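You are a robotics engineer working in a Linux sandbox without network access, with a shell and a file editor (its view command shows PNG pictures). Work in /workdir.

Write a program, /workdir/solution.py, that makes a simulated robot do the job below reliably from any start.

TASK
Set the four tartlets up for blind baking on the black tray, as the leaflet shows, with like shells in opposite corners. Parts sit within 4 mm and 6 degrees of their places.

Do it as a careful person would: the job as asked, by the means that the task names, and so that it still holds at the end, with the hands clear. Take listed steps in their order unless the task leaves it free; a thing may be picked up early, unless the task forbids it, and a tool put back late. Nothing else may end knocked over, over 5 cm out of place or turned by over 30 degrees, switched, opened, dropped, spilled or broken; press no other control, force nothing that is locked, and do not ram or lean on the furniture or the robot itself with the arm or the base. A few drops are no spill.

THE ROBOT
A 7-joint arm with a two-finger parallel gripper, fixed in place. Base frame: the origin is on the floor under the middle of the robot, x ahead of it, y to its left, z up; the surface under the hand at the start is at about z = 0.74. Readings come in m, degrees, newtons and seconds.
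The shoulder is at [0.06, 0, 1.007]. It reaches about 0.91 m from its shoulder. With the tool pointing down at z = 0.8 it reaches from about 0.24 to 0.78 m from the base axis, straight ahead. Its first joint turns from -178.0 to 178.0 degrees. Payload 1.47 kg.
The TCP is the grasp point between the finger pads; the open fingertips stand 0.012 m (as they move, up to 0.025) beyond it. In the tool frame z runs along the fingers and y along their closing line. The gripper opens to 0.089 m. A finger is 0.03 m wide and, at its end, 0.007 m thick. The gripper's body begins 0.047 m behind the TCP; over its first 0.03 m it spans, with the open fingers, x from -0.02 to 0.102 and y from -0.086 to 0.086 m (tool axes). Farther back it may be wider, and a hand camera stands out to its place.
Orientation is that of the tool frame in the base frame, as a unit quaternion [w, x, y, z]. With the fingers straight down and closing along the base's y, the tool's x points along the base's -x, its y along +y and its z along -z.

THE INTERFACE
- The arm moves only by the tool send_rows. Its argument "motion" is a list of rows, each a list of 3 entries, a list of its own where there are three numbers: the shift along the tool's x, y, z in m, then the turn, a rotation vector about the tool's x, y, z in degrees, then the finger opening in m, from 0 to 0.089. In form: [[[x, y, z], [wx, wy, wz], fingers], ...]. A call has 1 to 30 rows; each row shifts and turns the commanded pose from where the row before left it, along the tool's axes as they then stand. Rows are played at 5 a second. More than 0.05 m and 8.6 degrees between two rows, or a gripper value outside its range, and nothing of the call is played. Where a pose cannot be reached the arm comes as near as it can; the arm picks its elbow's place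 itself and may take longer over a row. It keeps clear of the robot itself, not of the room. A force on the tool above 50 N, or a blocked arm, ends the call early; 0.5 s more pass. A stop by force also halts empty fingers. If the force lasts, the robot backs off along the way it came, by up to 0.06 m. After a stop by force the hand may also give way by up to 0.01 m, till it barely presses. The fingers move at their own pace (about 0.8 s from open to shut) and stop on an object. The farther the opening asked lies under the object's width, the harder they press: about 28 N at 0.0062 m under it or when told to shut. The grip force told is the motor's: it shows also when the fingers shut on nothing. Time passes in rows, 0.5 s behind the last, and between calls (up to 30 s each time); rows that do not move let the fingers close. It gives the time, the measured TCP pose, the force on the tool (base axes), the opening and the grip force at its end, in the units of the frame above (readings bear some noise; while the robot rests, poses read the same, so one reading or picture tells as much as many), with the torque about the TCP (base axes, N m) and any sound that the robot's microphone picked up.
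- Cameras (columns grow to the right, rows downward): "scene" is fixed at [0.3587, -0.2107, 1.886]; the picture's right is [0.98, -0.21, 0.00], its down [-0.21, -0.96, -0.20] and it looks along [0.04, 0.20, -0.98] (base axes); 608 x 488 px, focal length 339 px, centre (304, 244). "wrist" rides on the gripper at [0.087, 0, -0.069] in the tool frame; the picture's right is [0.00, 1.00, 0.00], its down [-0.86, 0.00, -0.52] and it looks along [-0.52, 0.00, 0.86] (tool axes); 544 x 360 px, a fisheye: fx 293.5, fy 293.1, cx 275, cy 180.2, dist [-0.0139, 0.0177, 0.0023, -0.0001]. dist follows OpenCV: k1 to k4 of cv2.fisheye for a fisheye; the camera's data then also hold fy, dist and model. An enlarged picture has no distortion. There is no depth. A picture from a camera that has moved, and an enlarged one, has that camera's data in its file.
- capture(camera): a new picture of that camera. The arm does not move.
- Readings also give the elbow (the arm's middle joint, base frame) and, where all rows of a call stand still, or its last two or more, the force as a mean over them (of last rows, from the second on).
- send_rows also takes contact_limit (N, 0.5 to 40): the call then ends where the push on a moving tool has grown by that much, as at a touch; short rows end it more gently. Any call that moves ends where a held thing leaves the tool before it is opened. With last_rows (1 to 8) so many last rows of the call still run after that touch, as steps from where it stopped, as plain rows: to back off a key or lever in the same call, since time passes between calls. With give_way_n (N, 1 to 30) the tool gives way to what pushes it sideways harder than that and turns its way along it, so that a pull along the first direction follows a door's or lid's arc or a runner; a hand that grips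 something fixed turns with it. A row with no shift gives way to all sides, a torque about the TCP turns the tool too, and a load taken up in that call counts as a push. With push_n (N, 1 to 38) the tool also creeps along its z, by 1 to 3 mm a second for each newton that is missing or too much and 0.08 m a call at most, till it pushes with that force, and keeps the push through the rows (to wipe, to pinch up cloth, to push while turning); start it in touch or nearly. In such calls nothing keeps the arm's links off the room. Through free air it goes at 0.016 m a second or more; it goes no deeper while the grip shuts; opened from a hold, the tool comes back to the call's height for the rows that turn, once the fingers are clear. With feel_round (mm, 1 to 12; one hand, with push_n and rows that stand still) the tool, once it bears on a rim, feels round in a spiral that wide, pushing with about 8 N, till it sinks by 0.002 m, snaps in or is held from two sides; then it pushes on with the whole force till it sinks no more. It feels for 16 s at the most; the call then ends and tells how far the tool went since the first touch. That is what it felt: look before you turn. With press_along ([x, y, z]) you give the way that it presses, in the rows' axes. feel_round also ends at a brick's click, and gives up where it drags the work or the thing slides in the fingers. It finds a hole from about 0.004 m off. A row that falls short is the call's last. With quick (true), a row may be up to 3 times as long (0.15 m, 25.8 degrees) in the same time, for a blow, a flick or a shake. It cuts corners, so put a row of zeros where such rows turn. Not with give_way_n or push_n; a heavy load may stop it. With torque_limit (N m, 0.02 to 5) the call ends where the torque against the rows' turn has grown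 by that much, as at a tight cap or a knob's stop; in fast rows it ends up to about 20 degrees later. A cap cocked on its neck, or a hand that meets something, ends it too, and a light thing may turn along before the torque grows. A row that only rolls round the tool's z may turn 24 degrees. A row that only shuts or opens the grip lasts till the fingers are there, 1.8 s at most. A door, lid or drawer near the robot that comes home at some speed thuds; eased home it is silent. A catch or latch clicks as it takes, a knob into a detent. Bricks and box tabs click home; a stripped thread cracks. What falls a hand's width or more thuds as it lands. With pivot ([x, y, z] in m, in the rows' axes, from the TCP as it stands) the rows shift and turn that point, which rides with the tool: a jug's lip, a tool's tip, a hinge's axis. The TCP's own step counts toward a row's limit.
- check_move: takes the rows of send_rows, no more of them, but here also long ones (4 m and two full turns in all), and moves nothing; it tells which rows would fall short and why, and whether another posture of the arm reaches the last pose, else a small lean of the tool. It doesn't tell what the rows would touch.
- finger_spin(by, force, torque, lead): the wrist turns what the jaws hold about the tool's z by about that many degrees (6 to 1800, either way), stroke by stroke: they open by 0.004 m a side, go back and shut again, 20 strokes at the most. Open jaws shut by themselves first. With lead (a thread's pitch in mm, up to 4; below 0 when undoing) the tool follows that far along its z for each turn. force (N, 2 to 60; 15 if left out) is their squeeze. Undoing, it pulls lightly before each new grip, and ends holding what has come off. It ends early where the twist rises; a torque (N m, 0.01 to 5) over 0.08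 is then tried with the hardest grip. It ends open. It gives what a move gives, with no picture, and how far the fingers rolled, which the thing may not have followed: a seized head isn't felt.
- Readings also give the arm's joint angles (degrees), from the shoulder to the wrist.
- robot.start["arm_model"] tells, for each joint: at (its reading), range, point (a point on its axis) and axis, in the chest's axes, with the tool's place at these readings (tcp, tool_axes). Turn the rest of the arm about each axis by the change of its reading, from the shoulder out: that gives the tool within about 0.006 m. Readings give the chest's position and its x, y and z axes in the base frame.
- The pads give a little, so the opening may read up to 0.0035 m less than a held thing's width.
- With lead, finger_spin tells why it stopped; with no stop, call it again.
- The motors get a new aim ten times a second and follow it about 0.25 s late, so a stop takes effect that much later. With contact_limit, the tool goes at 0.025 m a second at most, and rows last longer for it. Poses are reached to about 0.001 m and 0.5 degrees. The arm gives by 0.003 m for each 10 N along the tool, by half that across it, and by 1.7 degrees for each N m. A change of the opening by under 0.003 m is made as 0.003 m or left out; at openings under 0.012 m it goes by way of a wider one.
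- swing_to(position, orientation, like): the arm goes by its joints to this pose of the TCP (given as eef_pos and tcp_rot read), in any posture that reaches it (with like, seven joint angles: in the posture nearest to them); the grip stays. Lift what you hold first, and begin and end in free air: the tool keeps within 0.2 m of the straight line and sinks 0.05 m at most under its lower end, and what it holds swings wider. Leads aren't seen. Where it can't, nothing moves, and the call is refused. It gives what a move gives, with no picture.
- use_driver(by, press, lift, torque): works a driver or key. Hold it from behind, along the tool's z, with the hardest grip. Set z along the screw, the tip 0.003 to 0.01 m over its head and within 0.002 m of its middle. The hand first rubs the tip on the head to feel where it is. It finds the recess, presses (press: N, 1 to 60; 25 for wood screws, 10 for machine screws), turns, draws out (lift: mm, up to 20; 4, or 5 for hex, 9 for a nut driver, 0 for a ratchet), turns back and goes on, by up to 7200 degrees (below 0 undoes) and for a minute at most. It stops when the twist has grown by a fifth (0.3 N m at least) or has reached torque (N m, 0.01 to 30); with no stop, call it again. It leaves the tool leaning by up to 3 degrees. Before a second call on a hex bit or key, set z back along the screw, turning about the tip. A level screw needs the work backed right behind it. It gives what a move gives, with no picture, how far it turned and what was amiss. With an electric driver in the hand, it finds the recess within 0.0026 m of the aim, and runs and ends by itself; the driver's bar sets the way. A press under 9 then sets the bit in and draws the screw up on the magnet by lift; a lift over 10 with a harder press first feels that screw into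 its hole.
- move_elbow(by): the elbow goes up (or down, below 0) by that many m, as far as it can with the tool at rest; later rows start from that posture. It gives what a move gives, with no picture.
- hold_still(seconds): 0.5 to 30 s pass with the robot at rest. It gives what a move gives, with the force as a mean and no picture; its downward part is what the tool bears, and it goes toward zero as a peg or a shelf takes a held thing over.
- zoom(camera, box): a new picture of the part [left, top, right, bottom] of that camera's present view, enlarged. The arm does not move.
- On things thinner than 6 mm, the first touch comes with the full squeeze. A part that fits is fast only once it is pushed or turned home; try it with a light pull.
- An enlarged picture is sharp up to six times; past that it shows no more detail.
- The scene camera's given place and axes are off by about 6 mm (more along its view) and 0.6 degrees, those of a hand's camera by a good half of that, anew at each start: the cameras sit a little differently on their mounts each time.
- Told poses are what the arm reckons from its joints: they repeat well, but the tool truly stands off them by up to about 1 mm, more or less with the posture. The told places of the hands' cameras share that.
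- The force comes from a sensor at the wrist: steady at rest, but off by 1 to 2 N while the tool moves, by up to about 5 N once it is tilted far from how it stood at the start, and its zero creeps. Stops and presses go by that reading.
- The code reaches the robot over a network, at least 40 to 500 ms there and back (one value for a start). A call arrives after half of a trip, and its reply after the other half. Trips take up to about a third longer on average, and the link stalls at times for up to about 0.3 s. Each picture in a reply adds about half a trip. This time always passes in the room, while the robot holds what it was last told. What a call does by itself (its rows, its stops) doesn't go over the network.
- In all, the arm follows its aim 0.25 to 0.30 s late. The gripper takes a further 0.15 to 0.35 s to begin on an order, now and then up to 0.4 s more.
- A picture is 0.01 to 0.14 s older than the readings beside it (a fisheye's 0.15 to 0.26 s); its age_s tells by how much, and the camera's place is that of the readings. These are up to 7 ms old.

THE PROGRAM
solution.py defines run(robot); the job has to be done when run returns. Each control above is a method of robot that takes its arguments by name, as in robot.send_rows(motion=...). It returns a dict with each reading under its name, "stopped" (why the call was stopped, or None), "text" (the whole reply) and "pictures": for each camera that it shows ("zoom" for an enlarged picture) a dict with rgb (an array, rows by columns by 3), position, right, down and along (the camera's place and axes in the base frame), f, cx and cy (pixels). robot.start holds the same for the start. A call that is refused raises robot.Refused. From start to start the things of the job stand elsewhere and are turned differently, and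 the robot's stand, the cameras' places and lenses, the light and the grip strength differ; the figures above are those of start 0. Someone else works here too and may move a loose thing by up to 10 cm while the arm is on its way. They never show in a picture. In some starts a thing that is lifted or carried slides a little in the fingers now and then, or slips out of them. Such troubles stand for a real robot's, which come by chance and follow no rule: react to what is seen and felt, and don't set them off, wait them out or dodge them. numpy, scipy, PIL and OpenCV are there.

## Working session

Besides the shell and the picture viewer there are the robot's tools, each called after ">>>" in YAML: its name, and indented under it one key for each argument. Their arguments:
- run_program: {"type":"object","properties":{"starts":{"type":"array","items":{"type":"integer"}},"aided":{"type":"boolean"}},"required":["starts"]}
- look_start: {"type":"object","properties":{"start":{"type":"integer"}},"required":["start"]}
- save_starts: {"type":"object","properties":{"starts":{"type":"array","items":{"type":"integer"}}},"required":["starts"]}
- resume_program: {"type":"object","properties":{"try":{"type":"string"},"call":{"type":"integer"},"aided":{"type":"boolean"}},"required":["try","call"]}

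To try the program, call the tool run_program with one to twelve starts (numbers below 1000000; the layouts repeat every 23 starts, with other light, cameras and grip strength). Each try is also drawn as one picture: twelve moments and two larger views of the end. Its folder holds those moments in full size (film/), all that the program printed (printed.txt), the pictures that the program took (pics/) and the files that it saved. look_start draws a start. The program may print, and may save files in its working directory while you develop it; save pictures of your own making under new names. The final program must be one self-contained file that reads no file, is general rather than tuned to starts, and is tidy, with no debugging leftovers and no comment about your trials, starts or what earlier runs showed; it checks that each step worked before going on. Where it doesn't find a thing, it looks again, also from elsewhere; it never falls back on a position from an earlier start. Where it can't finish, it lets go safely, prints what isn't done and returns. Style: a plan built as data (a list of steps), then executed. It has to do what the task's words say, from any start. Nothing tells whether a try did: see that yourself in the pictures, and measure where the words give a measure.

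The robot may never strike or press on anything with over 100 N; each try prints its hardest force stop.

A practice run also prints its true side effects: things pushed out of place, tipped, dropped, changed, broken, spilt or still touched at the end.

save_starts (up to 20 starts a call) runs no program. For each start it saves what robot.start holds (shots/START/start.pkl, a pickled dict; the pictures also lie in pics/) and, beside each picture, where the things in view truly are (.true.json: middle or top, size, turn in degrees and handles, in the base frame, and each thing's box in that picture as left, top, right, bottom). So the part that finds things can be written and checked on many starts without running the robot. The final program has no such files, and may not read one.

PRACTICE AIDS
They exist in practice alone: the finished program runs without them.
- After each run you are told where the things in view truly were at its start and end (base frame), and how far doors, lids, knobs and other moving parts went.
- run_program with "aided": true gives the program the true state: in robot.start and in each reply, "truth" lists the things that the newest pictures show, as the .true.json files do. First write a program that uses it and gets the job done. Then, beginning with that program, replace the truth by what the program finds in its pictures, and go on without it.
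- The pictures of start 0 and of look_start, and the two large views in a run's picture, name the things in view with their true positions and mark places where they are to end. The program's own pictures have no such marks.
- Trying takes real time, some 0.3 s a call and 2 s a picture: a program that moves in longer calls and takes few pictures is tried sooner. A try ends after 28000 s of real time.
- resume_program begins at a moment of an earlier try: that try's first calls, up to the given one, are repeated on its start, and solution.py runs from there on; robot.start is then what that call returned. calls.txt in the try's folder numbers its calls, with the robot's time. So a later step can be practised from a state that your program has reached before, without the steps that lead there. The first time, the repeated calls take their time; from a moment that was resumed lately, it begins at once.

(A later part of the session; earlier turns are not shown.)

```bash
cd /workdir && cat src/a_model.py src/b_sight.py
```

```text
"""Sets four tartlets up for blind baking on the black tray.

The frame goes into the tray; then each of its corners gets a fluted tin, a loose bottom, a shell
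and a pie weight. Everything is found with the wrist camera: roughly by its colour on a map of the
table, then exactly by fitting its outline to a close picture. Lengths are in m, angles in degrees.
"""
from collections import Counter
from contextlib import suppress
from dataclasses import dataclass, field, replace
from itertools import chain, product

import cv2
import numpy as np
from scipy.ndimage import uniform_filter1d
from scipy.optimize import least_squares
from scipy.spatial.transform import Rotation

# ------------------------------------------------------------------------------------ the things

TABLE = 0.74
UP = np.array([0.0, 0.0, 1.0])
TRAY_SIZE, TRAY_HEIGHT, TRAY_FLOOR = (0.206, 0.176), 0.018, 0.004
FRAME_SIZE, FRAME_PLATE = (0.197, 0.167), 0.009
HOLE_OFFSET, HOLE_RADIUS = np.array([0.052, 0.041]), 0.0281
CORNERS = ((1, 1), (-1, 1), (-1, -1), (1, -1))
RAIL_SIZE, RAIL_HEIGHT = (0.30, 0.022), 0.014
LEAFLET_WIDTH, LEAFLET_DEPTH, LEAFLET_HEIGHT = 0.42, 0.15, 0.26
FLUTES = 20


class Trouble(Exception):
    """A step did not go as meant; the text says what was seen or felt."""


def ring(radius, height, centre=(0.0, 0.0), count=120):
    """Points of a level circle, with their outward normals."""
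    angles = np.linspace(0, 2 * np.pi, count, endpoint=False)
    normals = np.c_[np.cos(angles), np.sin(angles), np.zeros(count)]
    return normals * radius + [*centre, height], normals


def rectangle(size, height, count=40, corner=0.008):
    """Points of a level rectangle without its corners, with their outward normals."""
    points, normals = [], []
    for axis, sign in product((0, 1), (1, -1)):
        side = np.full((count, 3), height, float)
        side[:, axis] = sign * size[axis] / 2
        side[:, 1 - axis] = np.linspace(-1, 1, count) * (size[1 - axis] / 2 - corner)
        points.append(side)
        normals.append(np.tile(sign * np.eye(3)[axis], (count, 1)))
    return np.vstack(points), np.vstack(normals)


def joined(loops):
    return tuple(np.vstack(part) for part in zip(*loops))


def edge(contrast, *loops):
    """An edge to look for. One loop shows all round; several, from the foot up, span a wall of which the
    silhouette shows. The contrast tells how warmth, redness and brightness rise against the normals."""
    return np.array([points for points, _ in loops]), loops[0][1], np.float32(contrast)


def inward(loop):
    return loop[0], -loop[1]


@dataclass(frozen=True, eq=False)
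class Kind:
    """Shape, look and handling of one kind of thing; heights count from its foot."""
    name: str
    colour: str
    radius: float
    height: float
    edges: tuple = ()
    grip_width: float = 0.0
    grip_height: float = 0.0
    bite: float = 0.0           # how far the fingertips reach below the grip height
    squeeze: float = 0.0        # how far under the grip width the fingers are told to close
    seat: float = 0.0           # height of its foot over the table when it is in its place
    brim: float = 0.0           # height over the table of what the fingers would land on there
    play: float = 0.0           # how far off the middle of its vessel it may be set down
    fluted: bool = False


def shell(name, colour, contrast):
    edges = (edge(contrast, ring(0.021, 0.0), ring(0.0252, 0.0178)), edge((0, 0, 3), inward(ring(0.0227, 0.018))))
    return Kind(name, colour, 0.026, 0.018, edges, grip_width=0.052, grip_height=0.018, bite=0.0055,
                squeeze=0.0038, seat=TRAY_FLOOR + 0.0036, brim=TRAY_FLOOR + 0.018, play=0.001, fluted=True)


TRAY = Kind("tray", "black", 0.136, TRAY_HEIGHT, (edge((-1, 0, -0.1), rectangle((0.2037, 0.1738), 0.0175)),))
FRAME = Kind("frame", "grey", 0.129, 0.040,
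             (edge((-0.6, 0, 1), joined([rectangle(FRAME_SIZE, FRAME_PLATE)] + [
                 inward(ring(HOLE_RADIUS, FRAME_PLATE, HOLE_OFFSET * corner, 60)) for corner in CORNERS])),),
             grip_width=0.022, grip_height=0.036, bite=0.018, squeeze=0.008, seat=TRAY_FLOOR, brim=TRAY_HEIGHT)
HOLE = Kind("hole", "black", HOLE_RADIUS, 0.0, (edge((0, 0, -1), ring(HOLE_RADIUS, 0.0)),))
TIN = Kind("tin", "gold", 0.029, 0.018,
           (edge((0.5, 0, 1), ring(0.0282, 0.0178)), edge((0, 0, 1.5), inward(ring(0.0269, 0.018)))),
           grip_width=0.058, grip_height=0.018, bite=0.007, squeeze=0.006, seat=TRAY_FLOOR,
           brim=TRAY_FLOOR + FRAME_PLATE, play=0.001, fluted=True)
BOTTOM = Kind("loose bottom", "grey", 0.022, 0.0016, (edge((-0.6, 0, 1), ring(0.022, 0.0016)),),
              grip_width=0.044, grip_height=0.001, bite=0.004, squeeze=0.006, seat=TRAY_FLOOR + 0.002,
              brim=TRAY_FLOOR + 0.017)
PLAIN = shell("plain shell", "cream", (0, -2.5, 1.2))
COCOA = shell("cocoa shell", "brown", (0, 1.5, -0.1))
WEIGHT = Kind("pie weight", "blue", 0.0205, 0.034,
              (edge((-0.5, 0, 0), ring(0.0204, 0.0095), ring(0.0204, 0.011)),
               edge((-0.5, 0, 0), *(ring(*size, count=50) for size in ((0.0087, 0.028), (0.0087, 0.0315),
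                                                                       (0.007, 0.034))))),
              grip_width=0.0175, grip_height=0.030, bite=0.010, squeeze=0.006, seat=TRAY_FLOOR + 0.0066,
              brim=TRAY_FLOOR + 0.020, play=0.0012)
RAIL = Kind("rail", "rail", 0.15, RAIL_HEIGHT)
LEAFLET = Kind("leaflet", "white", 0.21, LEAFLET_HEIGHT)
ROUND_KINDS = (TIN, BOTTOM, PLAIN, COCOA, WEIGHT)


def turn(degrees, axis=UP):
    return Rotation.from_rotvec(np.radians(degrees) * np.asarray(axis, float)).as_matrix()


def wrap(degrees, period=360.0):
    return (degrees + period / 2) % period - period / 2


def bearing(vector):
    return float(np.degrees(np.arctan2(vector[1], vector[0])))


@dataclass(eq=False)
class Thing:
    """A thing at a pose: the middle of its foot and its axes, as columns."""
    kind: Kind
    at: np.ndarray
    axes: np.ndarray = field(default_factory=lambda: np.eye(3))

    @property
    def yaw(self):
        return bearing(self.axes[:, 0])

    @property
    def tilt(self):
        return float(np.degrees(np.arccos(np.clip(self.axes[2, 2], -1, 1))))

    def point(self, local):
        return self.at + np.asarray(local) @ self.axes.T

    def local(self, point):
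        return (np.asarray(point) - self.at) @ self.axes

    def relative(self, other):
        """The other thing's pose in this one's axes."""
        return Thing(other.kind, self.local(other.at), self.axes.T @ other.axes)

    def absolute(self, other):
        """The pose of a thing that is given in this one's axes."""
        return Thing(other.kind, self.point(other.at), self.axes @ other.axes)

    @property
    def grip(self):
        return self.point(UP * self.kind.grip_height)

    def lifted_to(self, height):
        """The thing with its foot at a height over the table."""
        return replace(self, at=np.array([*self.at[:2], TABLE + height]))

    def levelled(self, height):
        return replace(self, axes=turn(self.yaw)).lifted_to(height)

    def moved(self, change):
        """The thing shifted by change[:3] and turned by change[3:] (radians) about where it is gripped."""
        spin = Rotation.from_rotvec(change[3:]).as_matrix()
        return Thing(self.kind, self.grip + change[:3] + spin @ (self.at - self.grip), spin @ self.axes)

    def outline(self, eye):
        """The edge points that show from the eye, in the thing's own axes, their normals and contrasts."""
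        parts = []
        for loops, normals, contrast in self.kind.edges:
            walls = np.cross(np.cross(UP, normals), np.diff(loops, axis=0))
            averted = np.sum(walls * (self.local(eye) - loops[1:]), axis=2) < 0
            points = loops[averted.sum(axis=0), np.arange(len(normals))]
            parts.append((points, normals, np.tile(contrast, (len(points), 1))))
        return joined(parts)


def apart(one, other):
    """Level distance between two points."""
    return float(np.hypot(one[0] - other[0], one[1] - other[1]))


def fingertip(opening):
    """How far the fingertips stand beyond the TCP: they swing on 55 mm links."""
    return np.sqrt(0.055 ** 2 - (opening / 2 - 0.009) ** 2) - 0.030


# ------------------------------------------------------------------------------------- pictures

WOOD_OVER_GREY = np.array([0.18, 0.30])     # log(R/G) and log(G/B) of the table less those of grey
CHROMA_AXES = np.array([[0.18, 0.30], [0.30, -0.18]]) / (WOOD_OVER_GREY @ WOOD_OVER_GREY)


def log_colours(rgb, blur):
    logs = np.log(cv2.GaussianBlur(rgb.astype(np.float32), (0, 0), blur) + 4)
    return np.dstack([logs[..., 0] - logs[..., 1], logs[..., 1] - logs[..., 2], logs[..., 1]])


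def sample(image, pixels):
    return cv2.remap(image, pixels[..., 0].astype(np.float32), pixels[..., 1].astype(np.float32),
                     cv2.INTER_LINEAR, borderMode=cv2.BORDER_REPLICATE)


def camera_axes(picture):
    return np.array([picture["right"], picture["down"], picture["along"]], float).T


class Lens:
    """What is learnt about a camera: how it sits on its mount, and how it renders the wood."""

    def __init__(self, pictures):
        self.mount = np.zeros(6)
        colours = np.vstack([log_colours(p["rgb"], 1.5)[::3, ::3].reshape(-1, 3) for p in pictures])
        chroma = colours[colours[:, 2] > 3.8, :2]
        self.wood = WOOD_OVER_GREY
        for width in (0.16, 0.12, 0.08, 0.06):
            self.wood = np.median(chroma[np.linalg.norm(chroma - self.wood, axis=1) < width], axis=0)


class View:
    """A picture as warmth (grey 0, wood 1), redness (wood 0) and brightness (log, wood 0)."""

    def __init__(self, picture, lens, tool=None, opening=None):
        self.picture, self.lens, self.tool, self.opening = picture, lens, tool, opening
        self.told_axes = camera_axes(picture)
        self.height, self.width = picture["rgb"].shape[:2]
        colours = log_colours(picture["rgb"], 1.0)
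        chroma = (colours[..., :2] - self.lens.wood) @ CHROMA_AXES.T + [1, 0]
        wood = (abs(chroma[..., 0] - 1) < 0.2) & (abs(chroma[..., 1]) < 0.06)
        level = np.median(colours[wood, 2]) if wood.mean() > 0.03 else np.percentile(colours[..., 2], 70)
        self.tones = np.dstack([chroma, colours[..., 2] - level]).astype(np.float32)

    @property
    def eye(self):
        return self.picture["position"] + self.told_axes @ self.lens.mount[:3]

    @property
    def axes(self):
        return self.told_axes @ Rotation.from_rotvec(self.lens.mount[3:]).as_matrix()

    def pixels(self, points):
        picture, rays = self.picture, (points - self.eye) @ self.axes
        if picture.get("model") == "fisheye":
            across = np.maximum(np.hypot(rays[..., 0], rays[..., 1]), 1e-9)
            angle = np.arctan2(across, rays[..., 2])
            scale = angle * np.polyval([*picture["dist"][::-1], 1], np.minimum(angle, 1.3) ** 2) / across
        else:
            scale = 1 / np.maximum(rays[..., 2], 1e-6)
        focal = [picture["f"], picture.get("fy", picture["f"])]
        return rays[..., :2] * scale[..., None] * focal + [picture["cx"] - 0.5, picture["cy"] - 0.5]

    def shows(self, points, margin=0.002):
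        """Which points lie in the picture and are not hidden by the hand."""
        pixels = self.pixels(points)
        shown = np.all((pixels > 3) & (pixels < [self.width - 4, self.height - 4]), axis=-1)
        if self.tool is None:
            return shown
        eye = (self.eye - self.tool.at) @ self.tool.axes
        rays = (points - self.eye) @ self.tool.axes
        for x in (0.016, 0.008, 0.0, -0.008, -0.016):
            share = (x - eye[0]) / np.minimum(rays[..., 0], -1e-6)
            aside = abs(eye[1] + share * rays[..., 1]) - self.opening / 2
            back = fingertip(self.opening) - (eye[2] + share * rays[..., 2])
            finger = (back > -margin) & (aside > -margin) & (aside < 0.008 + margin + 0.45 * back)
            shown &= ~((share < 1.05) & (finger | (back > 0.045)))
        return shown


def ramp(values, zero, one):
    return np.clip((values - zero) / (one - zero), 0, 1)


COLOURS = {
    "wood": lambda w, r, b: ramp(abs(w - 1), 0.35, 0.2) * ramp(abs(r), 0.14, 0.07),
    "gold": lambda w, r, b: ramp(w, 1.2, 1.5) * ramp(r, 0.2, 0.1),
    "cream": lambda w, r, b: ramp(r, -0.05, -0.11) * ramp(abs(w - 0.9), 0.5, 0.35) * ramp(b, -0.9, -0.6),
    "brown": lambda w, r, b: ramp(r, 0.2, 0.35) * ramp(w, 0.1, 0.35) * ramp(b, -0.5, -0.8),
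    "blue": lambda w, r, b: ramp(w, -0.25, -0.6) * ramp(r, 0.05, 0.15),
    "grey": lambda w, r, b: ramp(abs(w), 0.55, 0.35) * ramp(b, -0.55, -0.35),
    "not grey": lambda w, r, b: 1 - COLOURS["grey"](w, r, b),
    "black": lambda w, r, b: ramp(abs(w), 0.65, 0.4) * ramp(b, -0.3, -0.5),
    "white": lambda w, r, b: ramp(abs(w), 0.55, 0.35) * ramp(b, -0.1, 0.15),
    "rail": lambda w, r, b: ramp(abs(w - 1), 0.25, 0.45) + ramp(r, 0.08, 0.16) * ramp(abs(w - 1), 0.45, 0.25),
}


class Chart:
    """A map of the table from above, merged from views; the steepest view of a spot counts most."""

    def __init__(self, views, centre, reach, cell, height=0.012):
        steps = np.arange(-reach, reach, cell)
        x, y = np.meshgrid(centre[0] + steps, centre[1] + steps)
        self.cell, self.points = cell, np.dstack([x, y, np.full_like(x, TABLE + height)])
        total, weights = 0.0, 0.0
        for view in views:
            rays = view.eye - self.points
            weight = view.shows(self.points, 0.004) * (rays[..., 2] / np.linalg.norm(rays, axis=2)) ** 24
            total = total + weight[..., None] * sample(view.tones, view.pixels(self.points))
            weights = weights + weight
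        self.seen = (weights > 1e-8).astype(np.float32)
        self.tones = total / np.maximum(weights, 1e-12)[..., None]
        self.masks = {}

    def mask(self, colour):
        if colour not in self.masks:
            self.masks[colour] = (COLOURS[colour](*self.tones.transpose(2, 0, 1)) * self.seen).astype(np.float32)
        return self.masks[colour]

    def share(self, colour, region, reach, yaw=0.0, least_seen=0.7):
        """For each cell, the share of the region round it that has the colour, as far as it is seen."""
        steps = np.arange(-int(reach / self.cell), int(reach / self.cell) + 1) * self.cell
        kernel = region(*(np.dstack(np.meshgrid(steps, steps)) @ turn(yaw)[:2, :2]).transpose(2, 0, 1))
        kernel = kernel.astype(np.float32) / kernel.sum()
        hits, seen = (cv2.filter2D(image, -1, kernel, borderType=cv2.BORDER_CONSTANT)
                      for image in (self.mask(colour), self.seen))
        return hits / np.maximum(seen, least_seen)

    def hull(self, colour):
        """The corners of the convex outline round the largest patch of a colour."""
        patches = cv2.findContours(np.uint8(self.mask(colour) > 0.5), cv2.RETR_EXTERNAL, cv2.CHAIN_APPROX_SIMPLE)[0]
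        columns, rows = cv2.convexHull(max(patches, key=cv2.contourArea))[:, 0].T
        return np.float32(self.points[rows, columns, :2])

    def find(self, kind, least=0.5):
        """The things of a kind that the map shows, the likeliest first."""
        return self.find_large(kind, least) if kind in PATTERNS else self.find_round(kind, least)

    def find_round(self, kind, least):
        radius = kind.radius
        score = (self.share(kind.colour, band(0.6 * radius if kind is TIN else 0.0, 0.95 * radius), radius)
                 - 1.5 * self.share(kind.colour, band(radius + 0.005, radius + 0.011), radius + 0.011))
        score *= self.share("wood", band(0.0, 0.14), 0.14, least_seen=0.01) > 0.3     # on the table, not beside it
        found = []
        while score.max() > least and len(found) < 12:
            point = self.points[np.unravel_index(score.argmax(), score.shape)]
            found.append(Thing(kind, point).lifted_to(0.0))
            score[np.linalg.norm(self.points - point, axis=2) < 1.8 * radius] = 0
        return found

    def find_large(self, kind, least):
        reach, period, regions = PATTERNS[kind]

        def at_yaw(yaw):
            score = np.prod([self.share(colour, region, reach, yaw) for colour, region in regions], axis=0)
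            cell = np.unravel_index(score.argmax(), score.shape)
            return score[cell], yaw, self.points[cell]
        yaw = max(map(at_yaw, np.arange(0, period, 6.0)), key=lambda hit: hit[0])[1]
        score, yaw, point = max(map(at_yaw, yaw + np.arange(-4, 5.0)), key=lambda hit: hit[0])
        note("pattern", kind.name, point, yaw, float(score))
        return [Thing(kind, point, turn(yaw)).lifted_to(0.0)] if score > least else []


def band(inner, outer):
    return lambda x, y: (np.hypot(x, y) >= inner) & (np.hypot(x, y) <= outer)


def box(size, grown=0.0):
    return lambda x, y: (abs(x) <= size[0] / 2 + grown) & (abs(y) <= size[1] / 2 + grown)


def border(size, inner, outer):
    return lambda x, y: box(size, outer)(x, y) & ~box(size, inner)(x, y)


def in_holes(x, y):
    return np.hypot(abs(x) - HOLE_OFFSET[0], abs(y) - HOLE_OFFSET[1]) < HOLE_RADIUS


PATTERNS = {    # reach, period of yaw, and the regions that must have certain colours
    TRAY: (0.16, 180, (("black", border(TRAY_SIZE, -0.02, 0.0)), ("wood", border(TRAY_SIZE, 0.002, 0.014)))),
    FRAME: (0.15, 180, (("grey", lambda x, y: box(FRAME_SIZE)(x, y) & ~in_holes(x, y)),
                        ("not grey", lambda x, y: in_holes(x, y) | border(FRAME_SIZE, 0.002, 0.01)(x, y)))),
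    RAIL: (0.17, 180, (("rail", box(RAIL_SIZE)),
                       ("wood", lambda x, y: (abs(x) < 0.16) & (abs(y - 0.03) < 0.007)),
                       ("wood", lambda x, y: (abs(x) < 0.16) & (abs(y + 0.03) < 0.007)))),
    LEAFLET: (0.26, 360, (("white", lambda x, y: (abs(y) < 0.21) & (x > 0) & (x < 0.012)),
                          ("wood", lambda x, y: (abs(y) < 0.21) & (x < 0) & (x > -0.02)),
                          ("wood", lambda x, y: (abs(abs(y) - 0.235) < 0.015) & (abs(x) < 0.02)))),
}


# ------------------------------------------------------------------------------ fitting outlines

LEVEL_SHIFTS = np.eye(6)[:2]
LEVEL_MOVES = np.eye(6)[[0, 1, 5]]
UPRIGHT_MOVES = np.eye(6)[[0, 1, 2, 5]]
ROUND_MOVES = np.eye(6)[:5]
ALL_MOVES = np.eye(6)


class Edges:
    """Edge strength along short lines across the outline of a thing, as a view shows it."""

    STEP = 0.5

    def __init__(self, view, thing, reach):
        points, normals, contrasts = thing.outline(view.eye)
        keep = view.shows(thing.point(points))
        if keep.sum() < 12:
            raise Trouble(f"the {thing.kind.name} is out of sight")
        self.view, self.points, normals = view, points[keep], normals[keep]
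        self.start = view.pixels(thing.point(self.points))
        along = view.pixels(thing.point(self.points + 1e-4 * np.cross(UP, normals))) - self.start
        along /= np.linalg.norm(along, axis=1, keepdims=True)
        self.across = np.c_[along[:, 1], -along[:, 0]]
        outward = view.pixels(thing.point(self.points + 1e-4 * normals)) - self.start
        self.across *= np.sign(np.sum(self.across * outward, axis=1))[:, None]
        self.scale = view.picture["f"] / np.linalg.norm(thing.at - view.eye)
        count = int(max(reach * self.scale, 2.0) / self.STEP)
        self.offsets = np.arange(-count, count + 1) * self.STEP
        lines = self.start[:, None] + self.across[:, None] * self.offsets[:, None]
        gap = max(1.0, 0.0003 * self.scale) * self.across[:, None]
        rise = np.mean([sample(view.tones, lines - gap + side * along[:, None])
                        - sample(view.tones, lines + gap + side * along[:, None]) for side in (-2, 0, 2)], axis=0)
        self.strength = np.sum(rise * contrasts[keep][:, None], axis=2)

    def shifts(self, thing):
        """How far, in pixels, each point has gone along its line when the thing is at this pose."""
        return np.sum((self.view.pixels(thing.point(self.points)) - self.start) * self.across, axis=1)

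    def support(self, shifts):
        """How well edges bear out each row of shifts, from 0 to 1."""
        soft = cv2.GaussianBlur(np.tanh(np.maximum(self.strength, 0) / 0.4), (0, 0),
                                sigmaX=max(0.0004 * self.scale / self.STEP, 1), sigmaY=0.5)
        columns = np.clip(np.rint((shifts - self.offsets[0]) / self.STEP).astype(int), 0, len(self.offsets) - 1)
        return soft[np.arange(len(self.points)), columns].mean(axis=-1)

    def peaks(self):
        """Where the edge lies on each line, and whether there is a clear one."""
        rows, best = np.arange(len(self.points)), self.strength.argmax(axis=1)
        inner = np.clip(best, 1, len(self.offsets) - 2)
        before, peak, after = (self.strength[rows, inner + k] for k in (-1, 0, 1))
        nudge = 0.5 * (before - after) / np.minimum(before - 2 * peak + after, -1e-6)
        return self.offsets[inner] + self.STEP * np.clip(nudge, -1, 1), (best == inner) & (peak > 0.08)


def align(view, thing, freedoms, spans):
    """The pose, on a grid of the given spans along the freedoms, that the edges bear out best."""
    edges = Edges(view, thing, 0.012)
    slopes = np.array([edges.shifts(thing.moved(1e-4 * freedom)) / 1e-4 for freedom in freedoms])
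    count = 25 if len(freedoms) < 3 else 15
    grid = np.array(list(product(*(np.linspace(-span, span, count) for span in spans))))
    return thing.moved(grid[edges.support(grid @ slopes).argmax()] @ freedoms)


def refine(view, thing, freedoms):
    """The pose that fits the nearest edges, and the share of the outline that they confirm."""
    for reach in (0.002, 0.0013, 0.0013):
        edges = Edges(view, thing, reach)
        offsets, clear = edges.peaks()
        slopes = np.array([edges.shifts(thing.moved(1e-4 * freedom)) / 1e-4 for freedom in freedoms]).T
        slack, change = max(0.0005 * edges.scale, 0.7), np.zeros(len(freedoms))
        for _ in range(8):
            weighted = slopes.T * clear / (1 + ((slopes @ change - offsets) / slack) ** 2)
            change = np.linalg.solve(weighted @ slopes + 100 * np.eye(len(freedoms)), weighted @ offsets)
        thing = thing.moved(change @ freedoms)
    return thing, float(np.mean(clear & (abs(slopes @ change - offsets) < 1.6 * slack)))


def fit_level(view, thing, span):
    """The pose of a thing that lies within a span of where it is thought to be, at the same height and tilt."""
    if thing.kind in PATTERNS:
        freedoms, spans = LEVEL_MOVES, (span, span, 0.05)
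    else:
        freedoms, spans = LEVEL_SHIFTS, (span, span)
    return refine(view, align(view, thing, freedoms, spans), freedoms)


def fit_tray(view, tray):
    """The tray's pose from straight above. Its height is left free, which takes up small errors of scale."""
    starts = (fit_level(view, tray.lifted_to(height), 0.008)[0] for height in (0.0, -0.0015, 0.0015))
    tray, quality = best_fit(refine(view, start, UPRIGHT_MOVES) for start in starts)
    note("tray", tray.at, quality)
    return tray.lifted_to(0.0), quality


def best_fit(fits):
    return max(fits, key=lambda fit: fit[1])


def fit_free(view, thing, span, heights, rises=(0.005,)):
    """The pose of a thing that may lie at any of the heights, level or with a side up by about one of the rises."""
    slopes = [np.zeros(3)] + [turn(thing.yaw + angle)[:, 0] * rise / thing.kind.radius
                              for angle in range(0, 360, 45) for rise in rises]
    starts = [thing.levelled(height).moved(np.r_[0, 0, 0, slope]) for height in heights for slope in slopes]
    fits = sorted((fit_level(view, start, span) for start in starts), key=lambda fit: -fit[1])
    return best_fit(refine(view, near, ALL_MOVES if thing.kind in PATTERNS else ROUND_MOVES) for near, _ in fits[:4])


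def fit_resting(view, thing, span, heights):
    """The pose of a thing that lies level at one of the heights, unless it fits clearly better propped up."""
    level = best_fit(fit_level(view, thing.levelled(height), span) for height in heights)
    if level[1] > 0.8:
        return level
    propped = fit_free(view, thing, 0.008, np.arange(min(heights), max(heights) + 0.01, 0.0045), (0.005, 0.0115))
    return propped if propped[1] > level[1] + (0.1 if thing.kind is FRAME else 0.2) else level


def fit_flutes(view, thing):
    """The thing with its yaw along a trough between its flutes, if it has any, from how its rim waves in and out."""
    kind, per_flute = thing.kind, 12
    if not kind.fluted:
        return thing
    outermost = 0.001 if kind is TIN else -0.0009       # the outer edge of a shell may lie against its tin
    points = thing.at + np.array([ring(kind.radius + step, kind.height, count=per_flute * FLUTES)[0]
                                  for step in np.arange(-0.003, outermost, 0.0002)])
    light = sample(view.tones, view.pixels(points))[..., 2]
    even = uniform_filter1d(light, per_flute, axis=1, mode="wrap")
    dent = np.sum((light - even) * np.gradient(even, axis=0), axis=0) * view.shows(points).all(axis=0)
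    yaw = np.degrees(np.angle(dent @ np.exp(2j * np.pi * np.arange(len(dent)) / per_flute))) / FLUTES
    return replace(thing, axes=thing.axes @ turn(yaw - thing.yaw))
```

```bash
cd /workdir && cat src/c_hand.py src/d_scene.py
```

```text
# ------------------------------------------------------------------------------------- the hand

SHOULDER = np.array([0.06, 0.0, 1.007])
ARM_LENGTH, WRIST_LENGTH, WRIST_OFFSET = 0.6488, 0.247, 0.076
WIDE = 0.088


@dataclass(frozen=True)
class Pose:
    """A pose of the TCP with a level closing line. The camera's side faces yaw; the fingers lean that way."""
    at: np.ndarray
    yaw: float
    lean: float = 0.0

    @property
    def axes(self):
        return turn(self.yaw) @ np.diag([1.0, -1.0, -1.0]) @ turn(self.lean, (0, 1, 0))

    @property
    def twist(self):
        """The yaw as the last joint sees it."""
        return wrap(self.yaw - bearing(self.at - SHOULDER))

    def shifted(self, shift):
        return replace(self, at=self.at + shift)

    def backed(self, distance):
        return self.shifted(-distance * self.axes[:, 2])

    def towards(self, goal, share):
        """The pose so far along the arc round the shoulder that leads to the goal."""
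        arc = wrap(bearing(goal.at - SHOULDER) - bearing(self.at - SHOULDER))
        way = (1 - share) * (self.at - SHOULDER) + share * turn(-arc) @ (goal.at - SHOULDER)
        return Pose(SHOULDER + turn(share * arc) @ way, self.yaw + share * (arc + goal.twist - self.twist),
                    self.lean + share * (goal.lean - self.lean))

    def spare_reach(self):
        fingers = self.axes[:, 2]
        wrist = self.at - WRIST_LENGTH * fingers - SHOULDER
        along = wrist @ fingers
        return ARM_LENGTH - np.hypot(along, np.linalg.norm(wrist - along * fingers) - WRIST_OFFSET)

    def clearance(self, points, opening):
        """The least distance from the hand to the points."""
        tip, half = fingertip(opening), opening / 2
        boxes = np.array([
            [(-0.015, half, tip - 0.02), (0.015, half + 0.008, tip)],
            [(-0.016, half, -0.047), (0.016, half + 0.02, tip - 0.02)],
            [(-0.02, 0.0, -0.047), (0.02, 0.075, -0.03)],
            [(-0.02, 0.0, -0.077), (0.102, 0.086, -0.047)],
            [(-0.04, 0.0, -0.15), (0.12, 0.086, -0.077)],
            [(-0.06, 0.0, -0.31), (0.06, 0.07, -0.15)]])
        local = (points - self.at) @ self.axes
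        local[:, 1] = abs(local[:, 1])
        gaps = np.maximum(boxes[:, None, 0] - local, local - boxes[:, None, 1])
        distances = np.linalg.norm(np.maximum(gaps, 0), axis=2) + np.minimum(gaps.max(axis=2), 0)
        return float(distances.min(initial=1.0))


class Hand:
    """Moves the tool between poses and takes its pictures."""

    def __init__(self, robot):
        self.robot, self.reading, self.asked = robot, robot.start, WIDE
        wrist, tool = robot.start["pictures"]["wrist"], self.tool
        self.camera = tool.relative(Thing(None, np.array(wrist["position"]), camera_axes(wrist)))
        self.lens = None

    @property
    def tool(self):
        w, x, y, z = self.reading["tcp_rot"]
        return Thing(None, np.array(self.reading["eef_pos"], float), Rotation.from_quat([x, y, z, w]).as_matrix())

    @property
    def pose(self):
        tool = self.tool
        yaw = bearing(tool.axes[:, 1]) + 90
        outward = turn(yaw)[:, 0]
        return Pose(tool.at, yaw, float(np.degrees(np.arctan2(tool.axes[:, 2] @ outward, -tool.axes[2, 2]))))

    @property
    def opening(self):
        return self.reading["opening"]

    @property
    def gripping(self):
        return self.reading["gripper_force"] > 2 and self.opening > self.asked + 0.0003

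    @property
    def wound_up(self):
        """Whether the first joint has turned away from the hand, or the wrist over, as they do near the stand."""
        joints = self.reading["joint angles"]
        return abs(joints[0] - bearing(self.tool.at - SHOULDER)) > 60 or abs(joints[4]) > 90

    def call(self, control, **arguments):
        try:
            return getattr(self.robot, control)(**arguments)
        except self.robot.Refused as refusal:
            raise Trouble(f"{control} was refused: {refusal}") from refusal

    def send(self, rows, **options):
        """Plays the rows; gives why they were stopped, if they were."""
        for first in range(0, len(rows), 30):
            self.reading = self.call("send_rows", motion=rows[first:first + 30], **options)
            if self.reading["stopped"]:
                return self.reading["stopped"]
        return None

    def still(self, count):
        return [[[0, 0, 0], [0, 0, 0], self.asked]] * count

    def rows(self, path, pace):
        """Rows through the poses of the path, each leg eased in and out, and a few to settle."""
        tool, start = self.tool, self.pose
        at, axes, rows = tool.at, tool.axes, []
        for goal in path:
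            angle = np.hypot(start.towards(goal, 1).yaw - start.yaw, goal.lean - start.lean)
            middle = start.towards(goal, 0.5).at
            length = np.linalg.norm(middle - start.at) + np.linalg.norm(middle - goal.at)
            count = int(np.ceil(1.3 * max(length / pace, angle / 7.5, 0.1)))
            speeds = np.minimum(np.minimum(np.arange(count), np.arange(count)[::-1]) + 1, max(count / 4, 1))
            for share in np.cumsum(speeds) / speeds.sum():
                pose = start.towards(goal, share)
                spin = Rotation.from_matrix(axes.T @ pose.axes).as_rotvec(degrees=True)
                rows.append([((pose.at - at) @ axes).tolist(), spin.tolist(), self.asked])
                at, axes = pose.at, pose.axes
            start = goal
        return rows + self.still(3)

    def move(self, *path, opening=None, pace=0.04):
        """Goes through the poses, and makes up for a small miss at the last."""
        if opening is not None:
            self.asked = float(opening)
        for legs, tolerance in ((path, 0.0015), (path[-1:], 0.004)):
            stopped = self.send(self.rows(legs, pace))
            if stopped:
                raise Trouble(f"the hand was {stopped}")
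            if np.linalg.norm(self.tool.at - path[-1].at) < tolerance:
                return
        raise Trouble("the hand cannot reach its pose")

    def feel(self, goal, force=4.0, pace=0.004):
        """Moves slowly until something is touched; gives whether it was."""
        return self.send(self.rows([goal], pace), contact_limit=force) is not None

    def swing(self, goal):
        """Goes to a pose high over the table by the joints, into the upright posture of the arm."""
        x, y, z, w = Rotation.from_matrix(goal.axes).as_quat().tolist()
        like = [bearing(goal.at - SHOULDER), 0, 0, 120, 0, 60 - goal.lean, -goal.twist]
        self.reading = self.call("swing_to", position=goal.at.tolist(), orientation=[w, x, y, z], like=like)
        self.send(self.still(2))

    def unwind(self):
        """Rises to a spot in the open, and swings the arm back into its upright posture there."""
        heading, pose = bearing(self.tool.at - SHOULDER), self.pose
        goal = Pose(SHOULDER + turn(heading) @ [0.48, 0, -0.06], heading)
        with suppress(Trouble):
            self.move(pose.shifted(UP * max(TABLE + 0.13 - pose.at[2], 0)), goal, pace=0.03)
        if self.tool.at[2] > TABLE + 0.12:
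            self.swing(goal)

    def fingers(self, opening):
        self.asked = float(opening)
        self.send(self.still(1))

    def pinch(self, opening):
        """Sets the opening while the fingertips bear lightly on what lies below."""
        self.asked = float(opening)
        self.send(self.still(8), push_n=3)

    def capture(self):
        return self.call("capture", camera="wrist")["pictures"]["wrist"], self.tool, self.opening

    def look(self):
        picture, tool, opening = self.capture()
        return View(picture, self.lens, tool, opening)

    def look_at(self, *spheres):
        """An enlarged view that takes in the spheres, each a middle and a radius."""
        wrist, camera, corners = self.robot.start["pictures"]["wrist"], self.tool.absolute(self.camera), []
        for middle, radius in spheres:
            ray = camera.local(middle)
            across = max(np.hypot(ray[0], ray[1]), 1e-9)
            pixel = ray[:2] / across * np.arctan2(across, ray[2]) * wrist["f"] + [wrist["cx"], wrist["cy"]]
            half = max(wrist["f"] * radius / np.linalg.norm(ray), 46)
            corners += [pixel - half, pixel + half]
        size = wrist["rgb"].shape[1::-1]
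        low, high = np.clip(np.min(corners, axis=0), 0, size), np.clip(np.max(corners, axis=0), 0, size)
        if min(high - low) < 40:
            return self.look()
        picture = self.call("zoom", camera="wrist", box=[int(v) for v in (*low, *high)])["pictures"]["zoom"]
        return View(picture, self.lens, self.tool, self.opening)

    def looking_down(self, eye, yaw):
        """The pose that has the camera at a point, looking straight down."""
        along = self.camera.axes[:, 2]
        pose = Pose(eye, yaw, float(np.degrees(np.arctan2(-along[0], along[2]))))
        return pose.shifted(-pose.axes @ self.camera.at)


# ------------------------------------------------------------------------------------- the plan

@dataclass(frozen=True)
class Step:
    """Put one thing of a kind in its place; a corner is given along the tray's long and short side."""
    kind: Kind
    corner: tuple = None

    def __str__(self):
        return f"{self.kind.name} into " + (f"corner {self.corner}" if self.corner else "the tray")


PLAN = [Step(FRAME),
        *(Step(TIN, corner) for corner in CORNERS),
        *(Step(BOTTOM, corner) for corner in CORNERS),
        *(Step(COCOA if corner[0] == corner[1] else PLAIN, corner) for corner in CORNERS),
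        *(Step(WEIGHT, corner) for corner in CORNERS)]


# ---------------------------------------------------------------------------- what lies where

FARTHEST = 0.92     # from the shoulder: nothing beyond can be taken
PROPPED = 7     # the tilt from which a round thing does not count as level
MOST_SKEW = 4   # of the flutes against the tray
PERCHES = (TRAY_FLOOR, TRAY_FLOOR + 0.0035, TRAY_FLOOR + 0.007)     # of the frame: in the tray, on one rim, on two


def is_seated(frame):
    return frame.tilt < 1.3 and frame.at[2] < TABLE + TRAY_FLOOR + 0.0022


def flaw(thing, place):
    """What is wrong with how a round thing lies at its place, if anything."""
    if thing.tilt > PROPPED or thing.at[2] > place.at[2] + 0.004:
        return "tilted"
    if apart(thing.at, place.at) > (0.0026 if thing.kind is BOTTOM else 0.004):
        return "off centre"
    if thing.kind.fluted and abs(wrap(thing.yaw - place.yaw, 360 / FLUTES)) > MOST_SKEW:
        return "turned"
    return None


def obstacle_points(thing):
    kind = thing.kind
    if kind is LEAFLET:
        rise, across = np.meshgrid(np.linspace(0, 1, 20), np.linspace(-0.5, 0.5, 28) * LEAFLET_WIDTH)
        return thing.point(np.dstack([rise * LEAFLET_DEPTH, across, rise * LEAFLET_HEIGHT]).reshape(-1, 3))
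    if kind is RAIL:
        loops = [rectangle(RAIL_SIZE, RAIL_HEIGHT, 40, 0)]
    elif kind is TRAY:
        loops = [rectangle(TRAY_SIZE, TRAY_HEIGHT, 24, 0)]
    elif kind is FRAME:
        loops = [rectangle(FRAME_SIZE, FRAME_PLATE, 24, 0), ring(0.011, kind.height, count=8)]
    elif kind is WEIGHT:
        loops = [ring(kind.radius, 0.012, count=16), ring(0.009, kind.height, count=8)]
    else:
        loops = [ring(kind.radius, kind.height, count=20)]
    return thing.point(joined(loops)[0])


def grasp_pose(thing, yaw, lean, floor=0.0):
    """The hand round a thing, no deeper than leaves the fingers' corners over a floor."""
    kind = thing.kind
    room = 0.022 if kind is FRAME else min(0.015, thing.grip[2] - TABLE - floor + 0.001)
    bite = min(kind.bite, (room - 0.015 * abs(np.sin(np.radians(lean)))) / np.cos(np.radians(lean)))
    return Pose(thing.grip, yaw, lean).backed(fingertip(kind.grip_width) - bite)


def pinch_pose(thing, yaw, lean):
    """The leaning hand with the lower corners of its pads beside a thin thing; the fingers' ends would ride over it."""
    pose = Pose(thing.grip, yaw, lean).backed(fingertip(thing.kind.grip_width))
    return pose.shifted(0.016 * pose.axes[:, 0])


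def approach_opening(kind):
    return kind.grip_width + (0.02 if kind in (FRAME, WEIGHT) else 0.012)


def awkwardness(poses, points, opening):
    """A cost for the hand taking these poses among the points; infinite if it cannot."""
    if abs(poses[0].twist) > 135 or min(pose.spare_reach() for pose in poses) < 0.006:
        return np.inf
    gap = min(pose.clearance(points, opening) for pose in poses)
    return abs(poses[0].twist) / 30 + 1500 * max(0.009 - gap, 0)


class Scene:
    """What is known to lie where, and what that leaves open to the hand."""

    def __init__(self, views):
        middle = np.mean([view.eye for view in views], axis=0)
        fine, coarse = (Chart(views, middle, 0.8, cell) for cell in (0.0025, 0.005))
        large = {kind: coarse.find(kind, 0.35) for kind in (TRAY, RAIL, LEAFLET)}
        for kind, found in large.items():
            if not found:
                raise Trouble(f"the {kind.name} is not to be seen")
        self.tray, self.rail, self.leaflet = (found[0] for found in large.values())
        self.table = coarse.hull("wood")
        self.loose, self.placed = [], {}
        self.failed_grasps, self.missed = [], []    # poses of the hand; things that a close look did not confirm
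        self.adopt(coarse.find(FRAME))
        for kind in ROUND_KINDS:
            self.adopt(fine.find(kind, 0.6))

    @property
    def parts(self):
        return self.loose + list(self.placed.values())

    def missing(self, kind):
        return sum(step.kind is kind for step in PLAN) - sum(thing.kind is kind for thing in self.parts)

    def adopt(self, sightings):
        """Takes sightings for missing parts, but not those of known parts or of the leaflet's pictures."""
        for thing in sightings:
            behind, aside, _ = self.leaflet.local(thing.at)
            pictured = behind > 0 and abs(aside) < (LEAFLET_WIDTH + behind) / 2
            known = any(other.kind is thing.kind and apart(other.at, thing.at) < 0.022 for other in self.parts)
            if self.missing(thing.kind) and not pictured and not known and apart(thing.at, SHOULDER) < FARTHEST:
                self.loose.append(thing.lifted_to(self.supports(thing)[0]))

    def failures_at(self, thing):
        """The yaws of the hand with which taking a thing here has failed."""
        return [pose.yaw for pose in self.failed_grasps if apart(pose.at, thing.at) < 0.025]

    def doubt(self, thing):
        """Drops a sighting that has led nowhere, so that the thing is looked for anew."""
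        self.loose = [other for other in self.loose if other is not thing]
        self.missed.append(thing)

    def misses(self, thing):
        return sum(other.kind is thing.kind and apart(other.at, thing.at) < 0.02 for other in self.missed)

    def table_spots(self, step, reaches, margin):
        """Points round the shoulder, a step in heading apart, that lie so far within the table's edge."""
        points = (SHOULDER + turn(heading) @ [reach, 0, 0] for heading in np.arange(-180, 180, step) for reach in reaches)
        return [point for point in points if cv2.pointPolygonTest(self.table, point[:2].tolist(), True) > margin]

    def on_tray(self, thing):
        """Whether the thing lies on the tray, or partly so."""
        reach = np.array(TRAY_SIZE) / 2 + 0.6 * thing.kind.radius
        return bool(np.all(abs(self.tray.local(thing.at)[:2]) < reach))

    def supports(self, thing):
        """The heights over the table at which the foot of a thing may lie, the likeliest first."""
        if self.on_tray(thing):
            return np.linspace(0.018 if thing.kind is FRAME else 0.024, TRAY_FLOOR, 5)
        if np.all(abs(self.rail.local(thing.at)[:2]) < np.array(RAIL_SIZE) / 2 + 0.01):
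            return RAIL_HEIGHT, 0.0
        return (0.0, RAIL_HEIGHT) if thing.kind is BOTTOM else (0.0,)

    def needs_pinch(self, thing):
        """Whether the thing is a loose bottom that no longer lies on the rail."""
        return thing.kind is BOTTOM and (self.on_tray(thing) or thing.tilt > PROPPED or thing.at[2] < TABLE + 0.008)

    def strays(self, step):
        """The loose things that lie at a step's place, and may already be in it."""
        place = self.place_of(step)
        return [thing for thing in self.loose if thing.kind is step.kind and apart(thing.at, place.at) < 0.012]

    def move_tray(self, tray):
        """The tray is now there, and what is on it has gone along."""
        self.placed = {step: tray.absolute(self.tray.relative(thing)) for step, thing in self.placed.items()}
        self.tray = tray

    def vessel(self, step):
        """What takes the step's thing: the tray, a hole in the frame, a tin or a shell."""
        if step.corner is None:
            return self.tray
        stack = [Thing(HOLE, self.placed[Step(FRAME)].point([*(HOLE_OFFSET * step.corner), FRAME_PLATE]))]
        stack += [thing for done, thing in self.placed.items() if done.corner == step.corner]
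        return next(thing for thing in reversed(stack) if thing.kind is not BOTTOM)

    def correction(self, step):
        """The shift from the middle of a step's vessel towards its exact corner, as far as there is play for it."""
        shift = (self.tray.point([*(HOLE_OFFSET * step.corner), 0]) - self.vessel(step).at) * [1, 1, 0]
        return shift * min(1.0, step.kind.play / max(np.linalg.norm(shift), 1e-9))

    def uncovered(self):
        """The done steps whose things have no shell or weight in them, and nothing astray on top."""
        def covers(step):
            later = [self.placed[done] for done in PLAN[PLAN.index(step) + 1:] if done in self.placed]
            return [thing for thing in later + self.loose if thing.kind is not BOTTOM]
        return [step for step, thing in self.placed.items()
                if all(apart(cover.at, thing.at) > 0.04 for cover in covers(step))]

    def place_of(self, step):
        return Thing(step.kind, self.vessel(step).at, self.tray.axes).lifted_to(step.kind.seat)

    def obstacles(self, near, but=None):
        things = self.parts + [self.tray, self.rail, self.leaflet]
        points = np.vstack([obstacle_points(thing) for thing in things if thing is not but])
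        return points[np.linalg.norm(points - near, axis=1) < 0.4]

    def best_view(self, poses):
        """The first of the poses that the hand can take well clear of things."""
        for pose in poses:
            if pose.spare_reach() > 0.006 and pose.clearance(self.obstacles(pose.at), WIDE) > 0.015:
                return pose
        raise Trouble("the hand has no room to look")

    def grasp(self, thing, yaw, lean):
        if self.needs_pinch(thing):
            return pinch_pose(thing, yaw, lean)
        return grasp_pose(thing, yaw, lean, thing.kind.brim + 0.0015 if self.on_tray(thing) else 0.0)

    def grasps(self, thing, lean):
        """The ways to take a thing at a lean, each with its cost. The closing line should lie in the thing's plane."""
        points, failures, options = self.obstacles(thing.at, thing), self.failures_at(thing), []
        for yaw in bearing(thing.at - SHOULDER) + np.arange(-130, 131, 10):
            pose = self.grasp(thing, yaw, lean)
            cost = awkwardness([pose, pose.backed(0.03), pose.shifted(UP * 0.06)], points, approach_opening(thing.kind))
            cost += 60 * abs(pose.axes[:, 1] @ thing.axes[:, 2])
            options.append((cost + 3 * sum(abs(wrap(yaw - failed)) < 45 for failed in failures), pose))
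        return options

    def placing_costs(self, place, yaws, lean):
        points = self.obstacles(place.at)
        if self.on_tray(place):
            points = points[points[:, 2] > TABLE + 0.03]
        poses = [grasp_pose(place, yaw, lean) for yaw in yaws]
        return [awkwardness([pose, pose.shifted(UP * 0.03), pose.shifted(UP * 0.07)], points,
                            place.kind.grip_width + 0.008) for pose in poses]

    def choose_grasp(self, thing, place):
        """The best grasp, and the yaw of the hand at the place; the lean stays the same on the way."""
        options = [(np.inf, None, None)]
        for lean in range(18 if self.needs_pinch(thing) else 0, 54, 3):
            grasps = self.grasps(thing, lean)
            if thing.kind is FRAME:
                pairs = [(cost, pose, pose.yaw + place.yaw - thing.yaw + flip)
                         for cost, pose in grasps for flip in (0, 180)]
            else:
                pairs = [(*min(grasps, key=lambda grasp: grasp[0]), bearing(place.at - SHOULDER) + twist)
                         for twist in range(-120, 121, 15)]
            costs = self.placing_costs(place, [yaw for _, _, yaw in pairs], lean)
            options += [(cost + more + lean / 2, pose, yaw) for (cost, pose, yaw), more in zip(pairs, costs)]
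            cost, pose, yaw = min(options, key=lambda option: option[0])
            if cost < (lean + 3) / 2:
                break
        if pose is None:
            self.doubt(thing)
            raise Trouble(f"the {thing.kind.name} is out of reach")
        note("grasp", thing.kind.name, pose.twist, pose.lean, wrap(yaw - bearing(place.at - SHOULDER)), cost)
        return pose, yaw

    def free_spot(self, thing):
        """A clear spot on the table, near the thing, where an upright hand can take it."""
        others = self.obstacles(thing.at, thing)
        points = self.table_spots(1.5, np.arange(0.54, 0.70, 0.015), 0.06)
        spots = [Thing(thing.kind, point).lifted_to(0.0) for point in points if apart(point, thing.at) < 0.33]

        def merit(spot):
            room = np.hypot(*(others - spot.at)[:, :2].T).min(initial=0.07)
            return room - 0.04 * apart(spot.at, thing.at) - self.on_tray(spot)
        return max(spots, key=merit)
```

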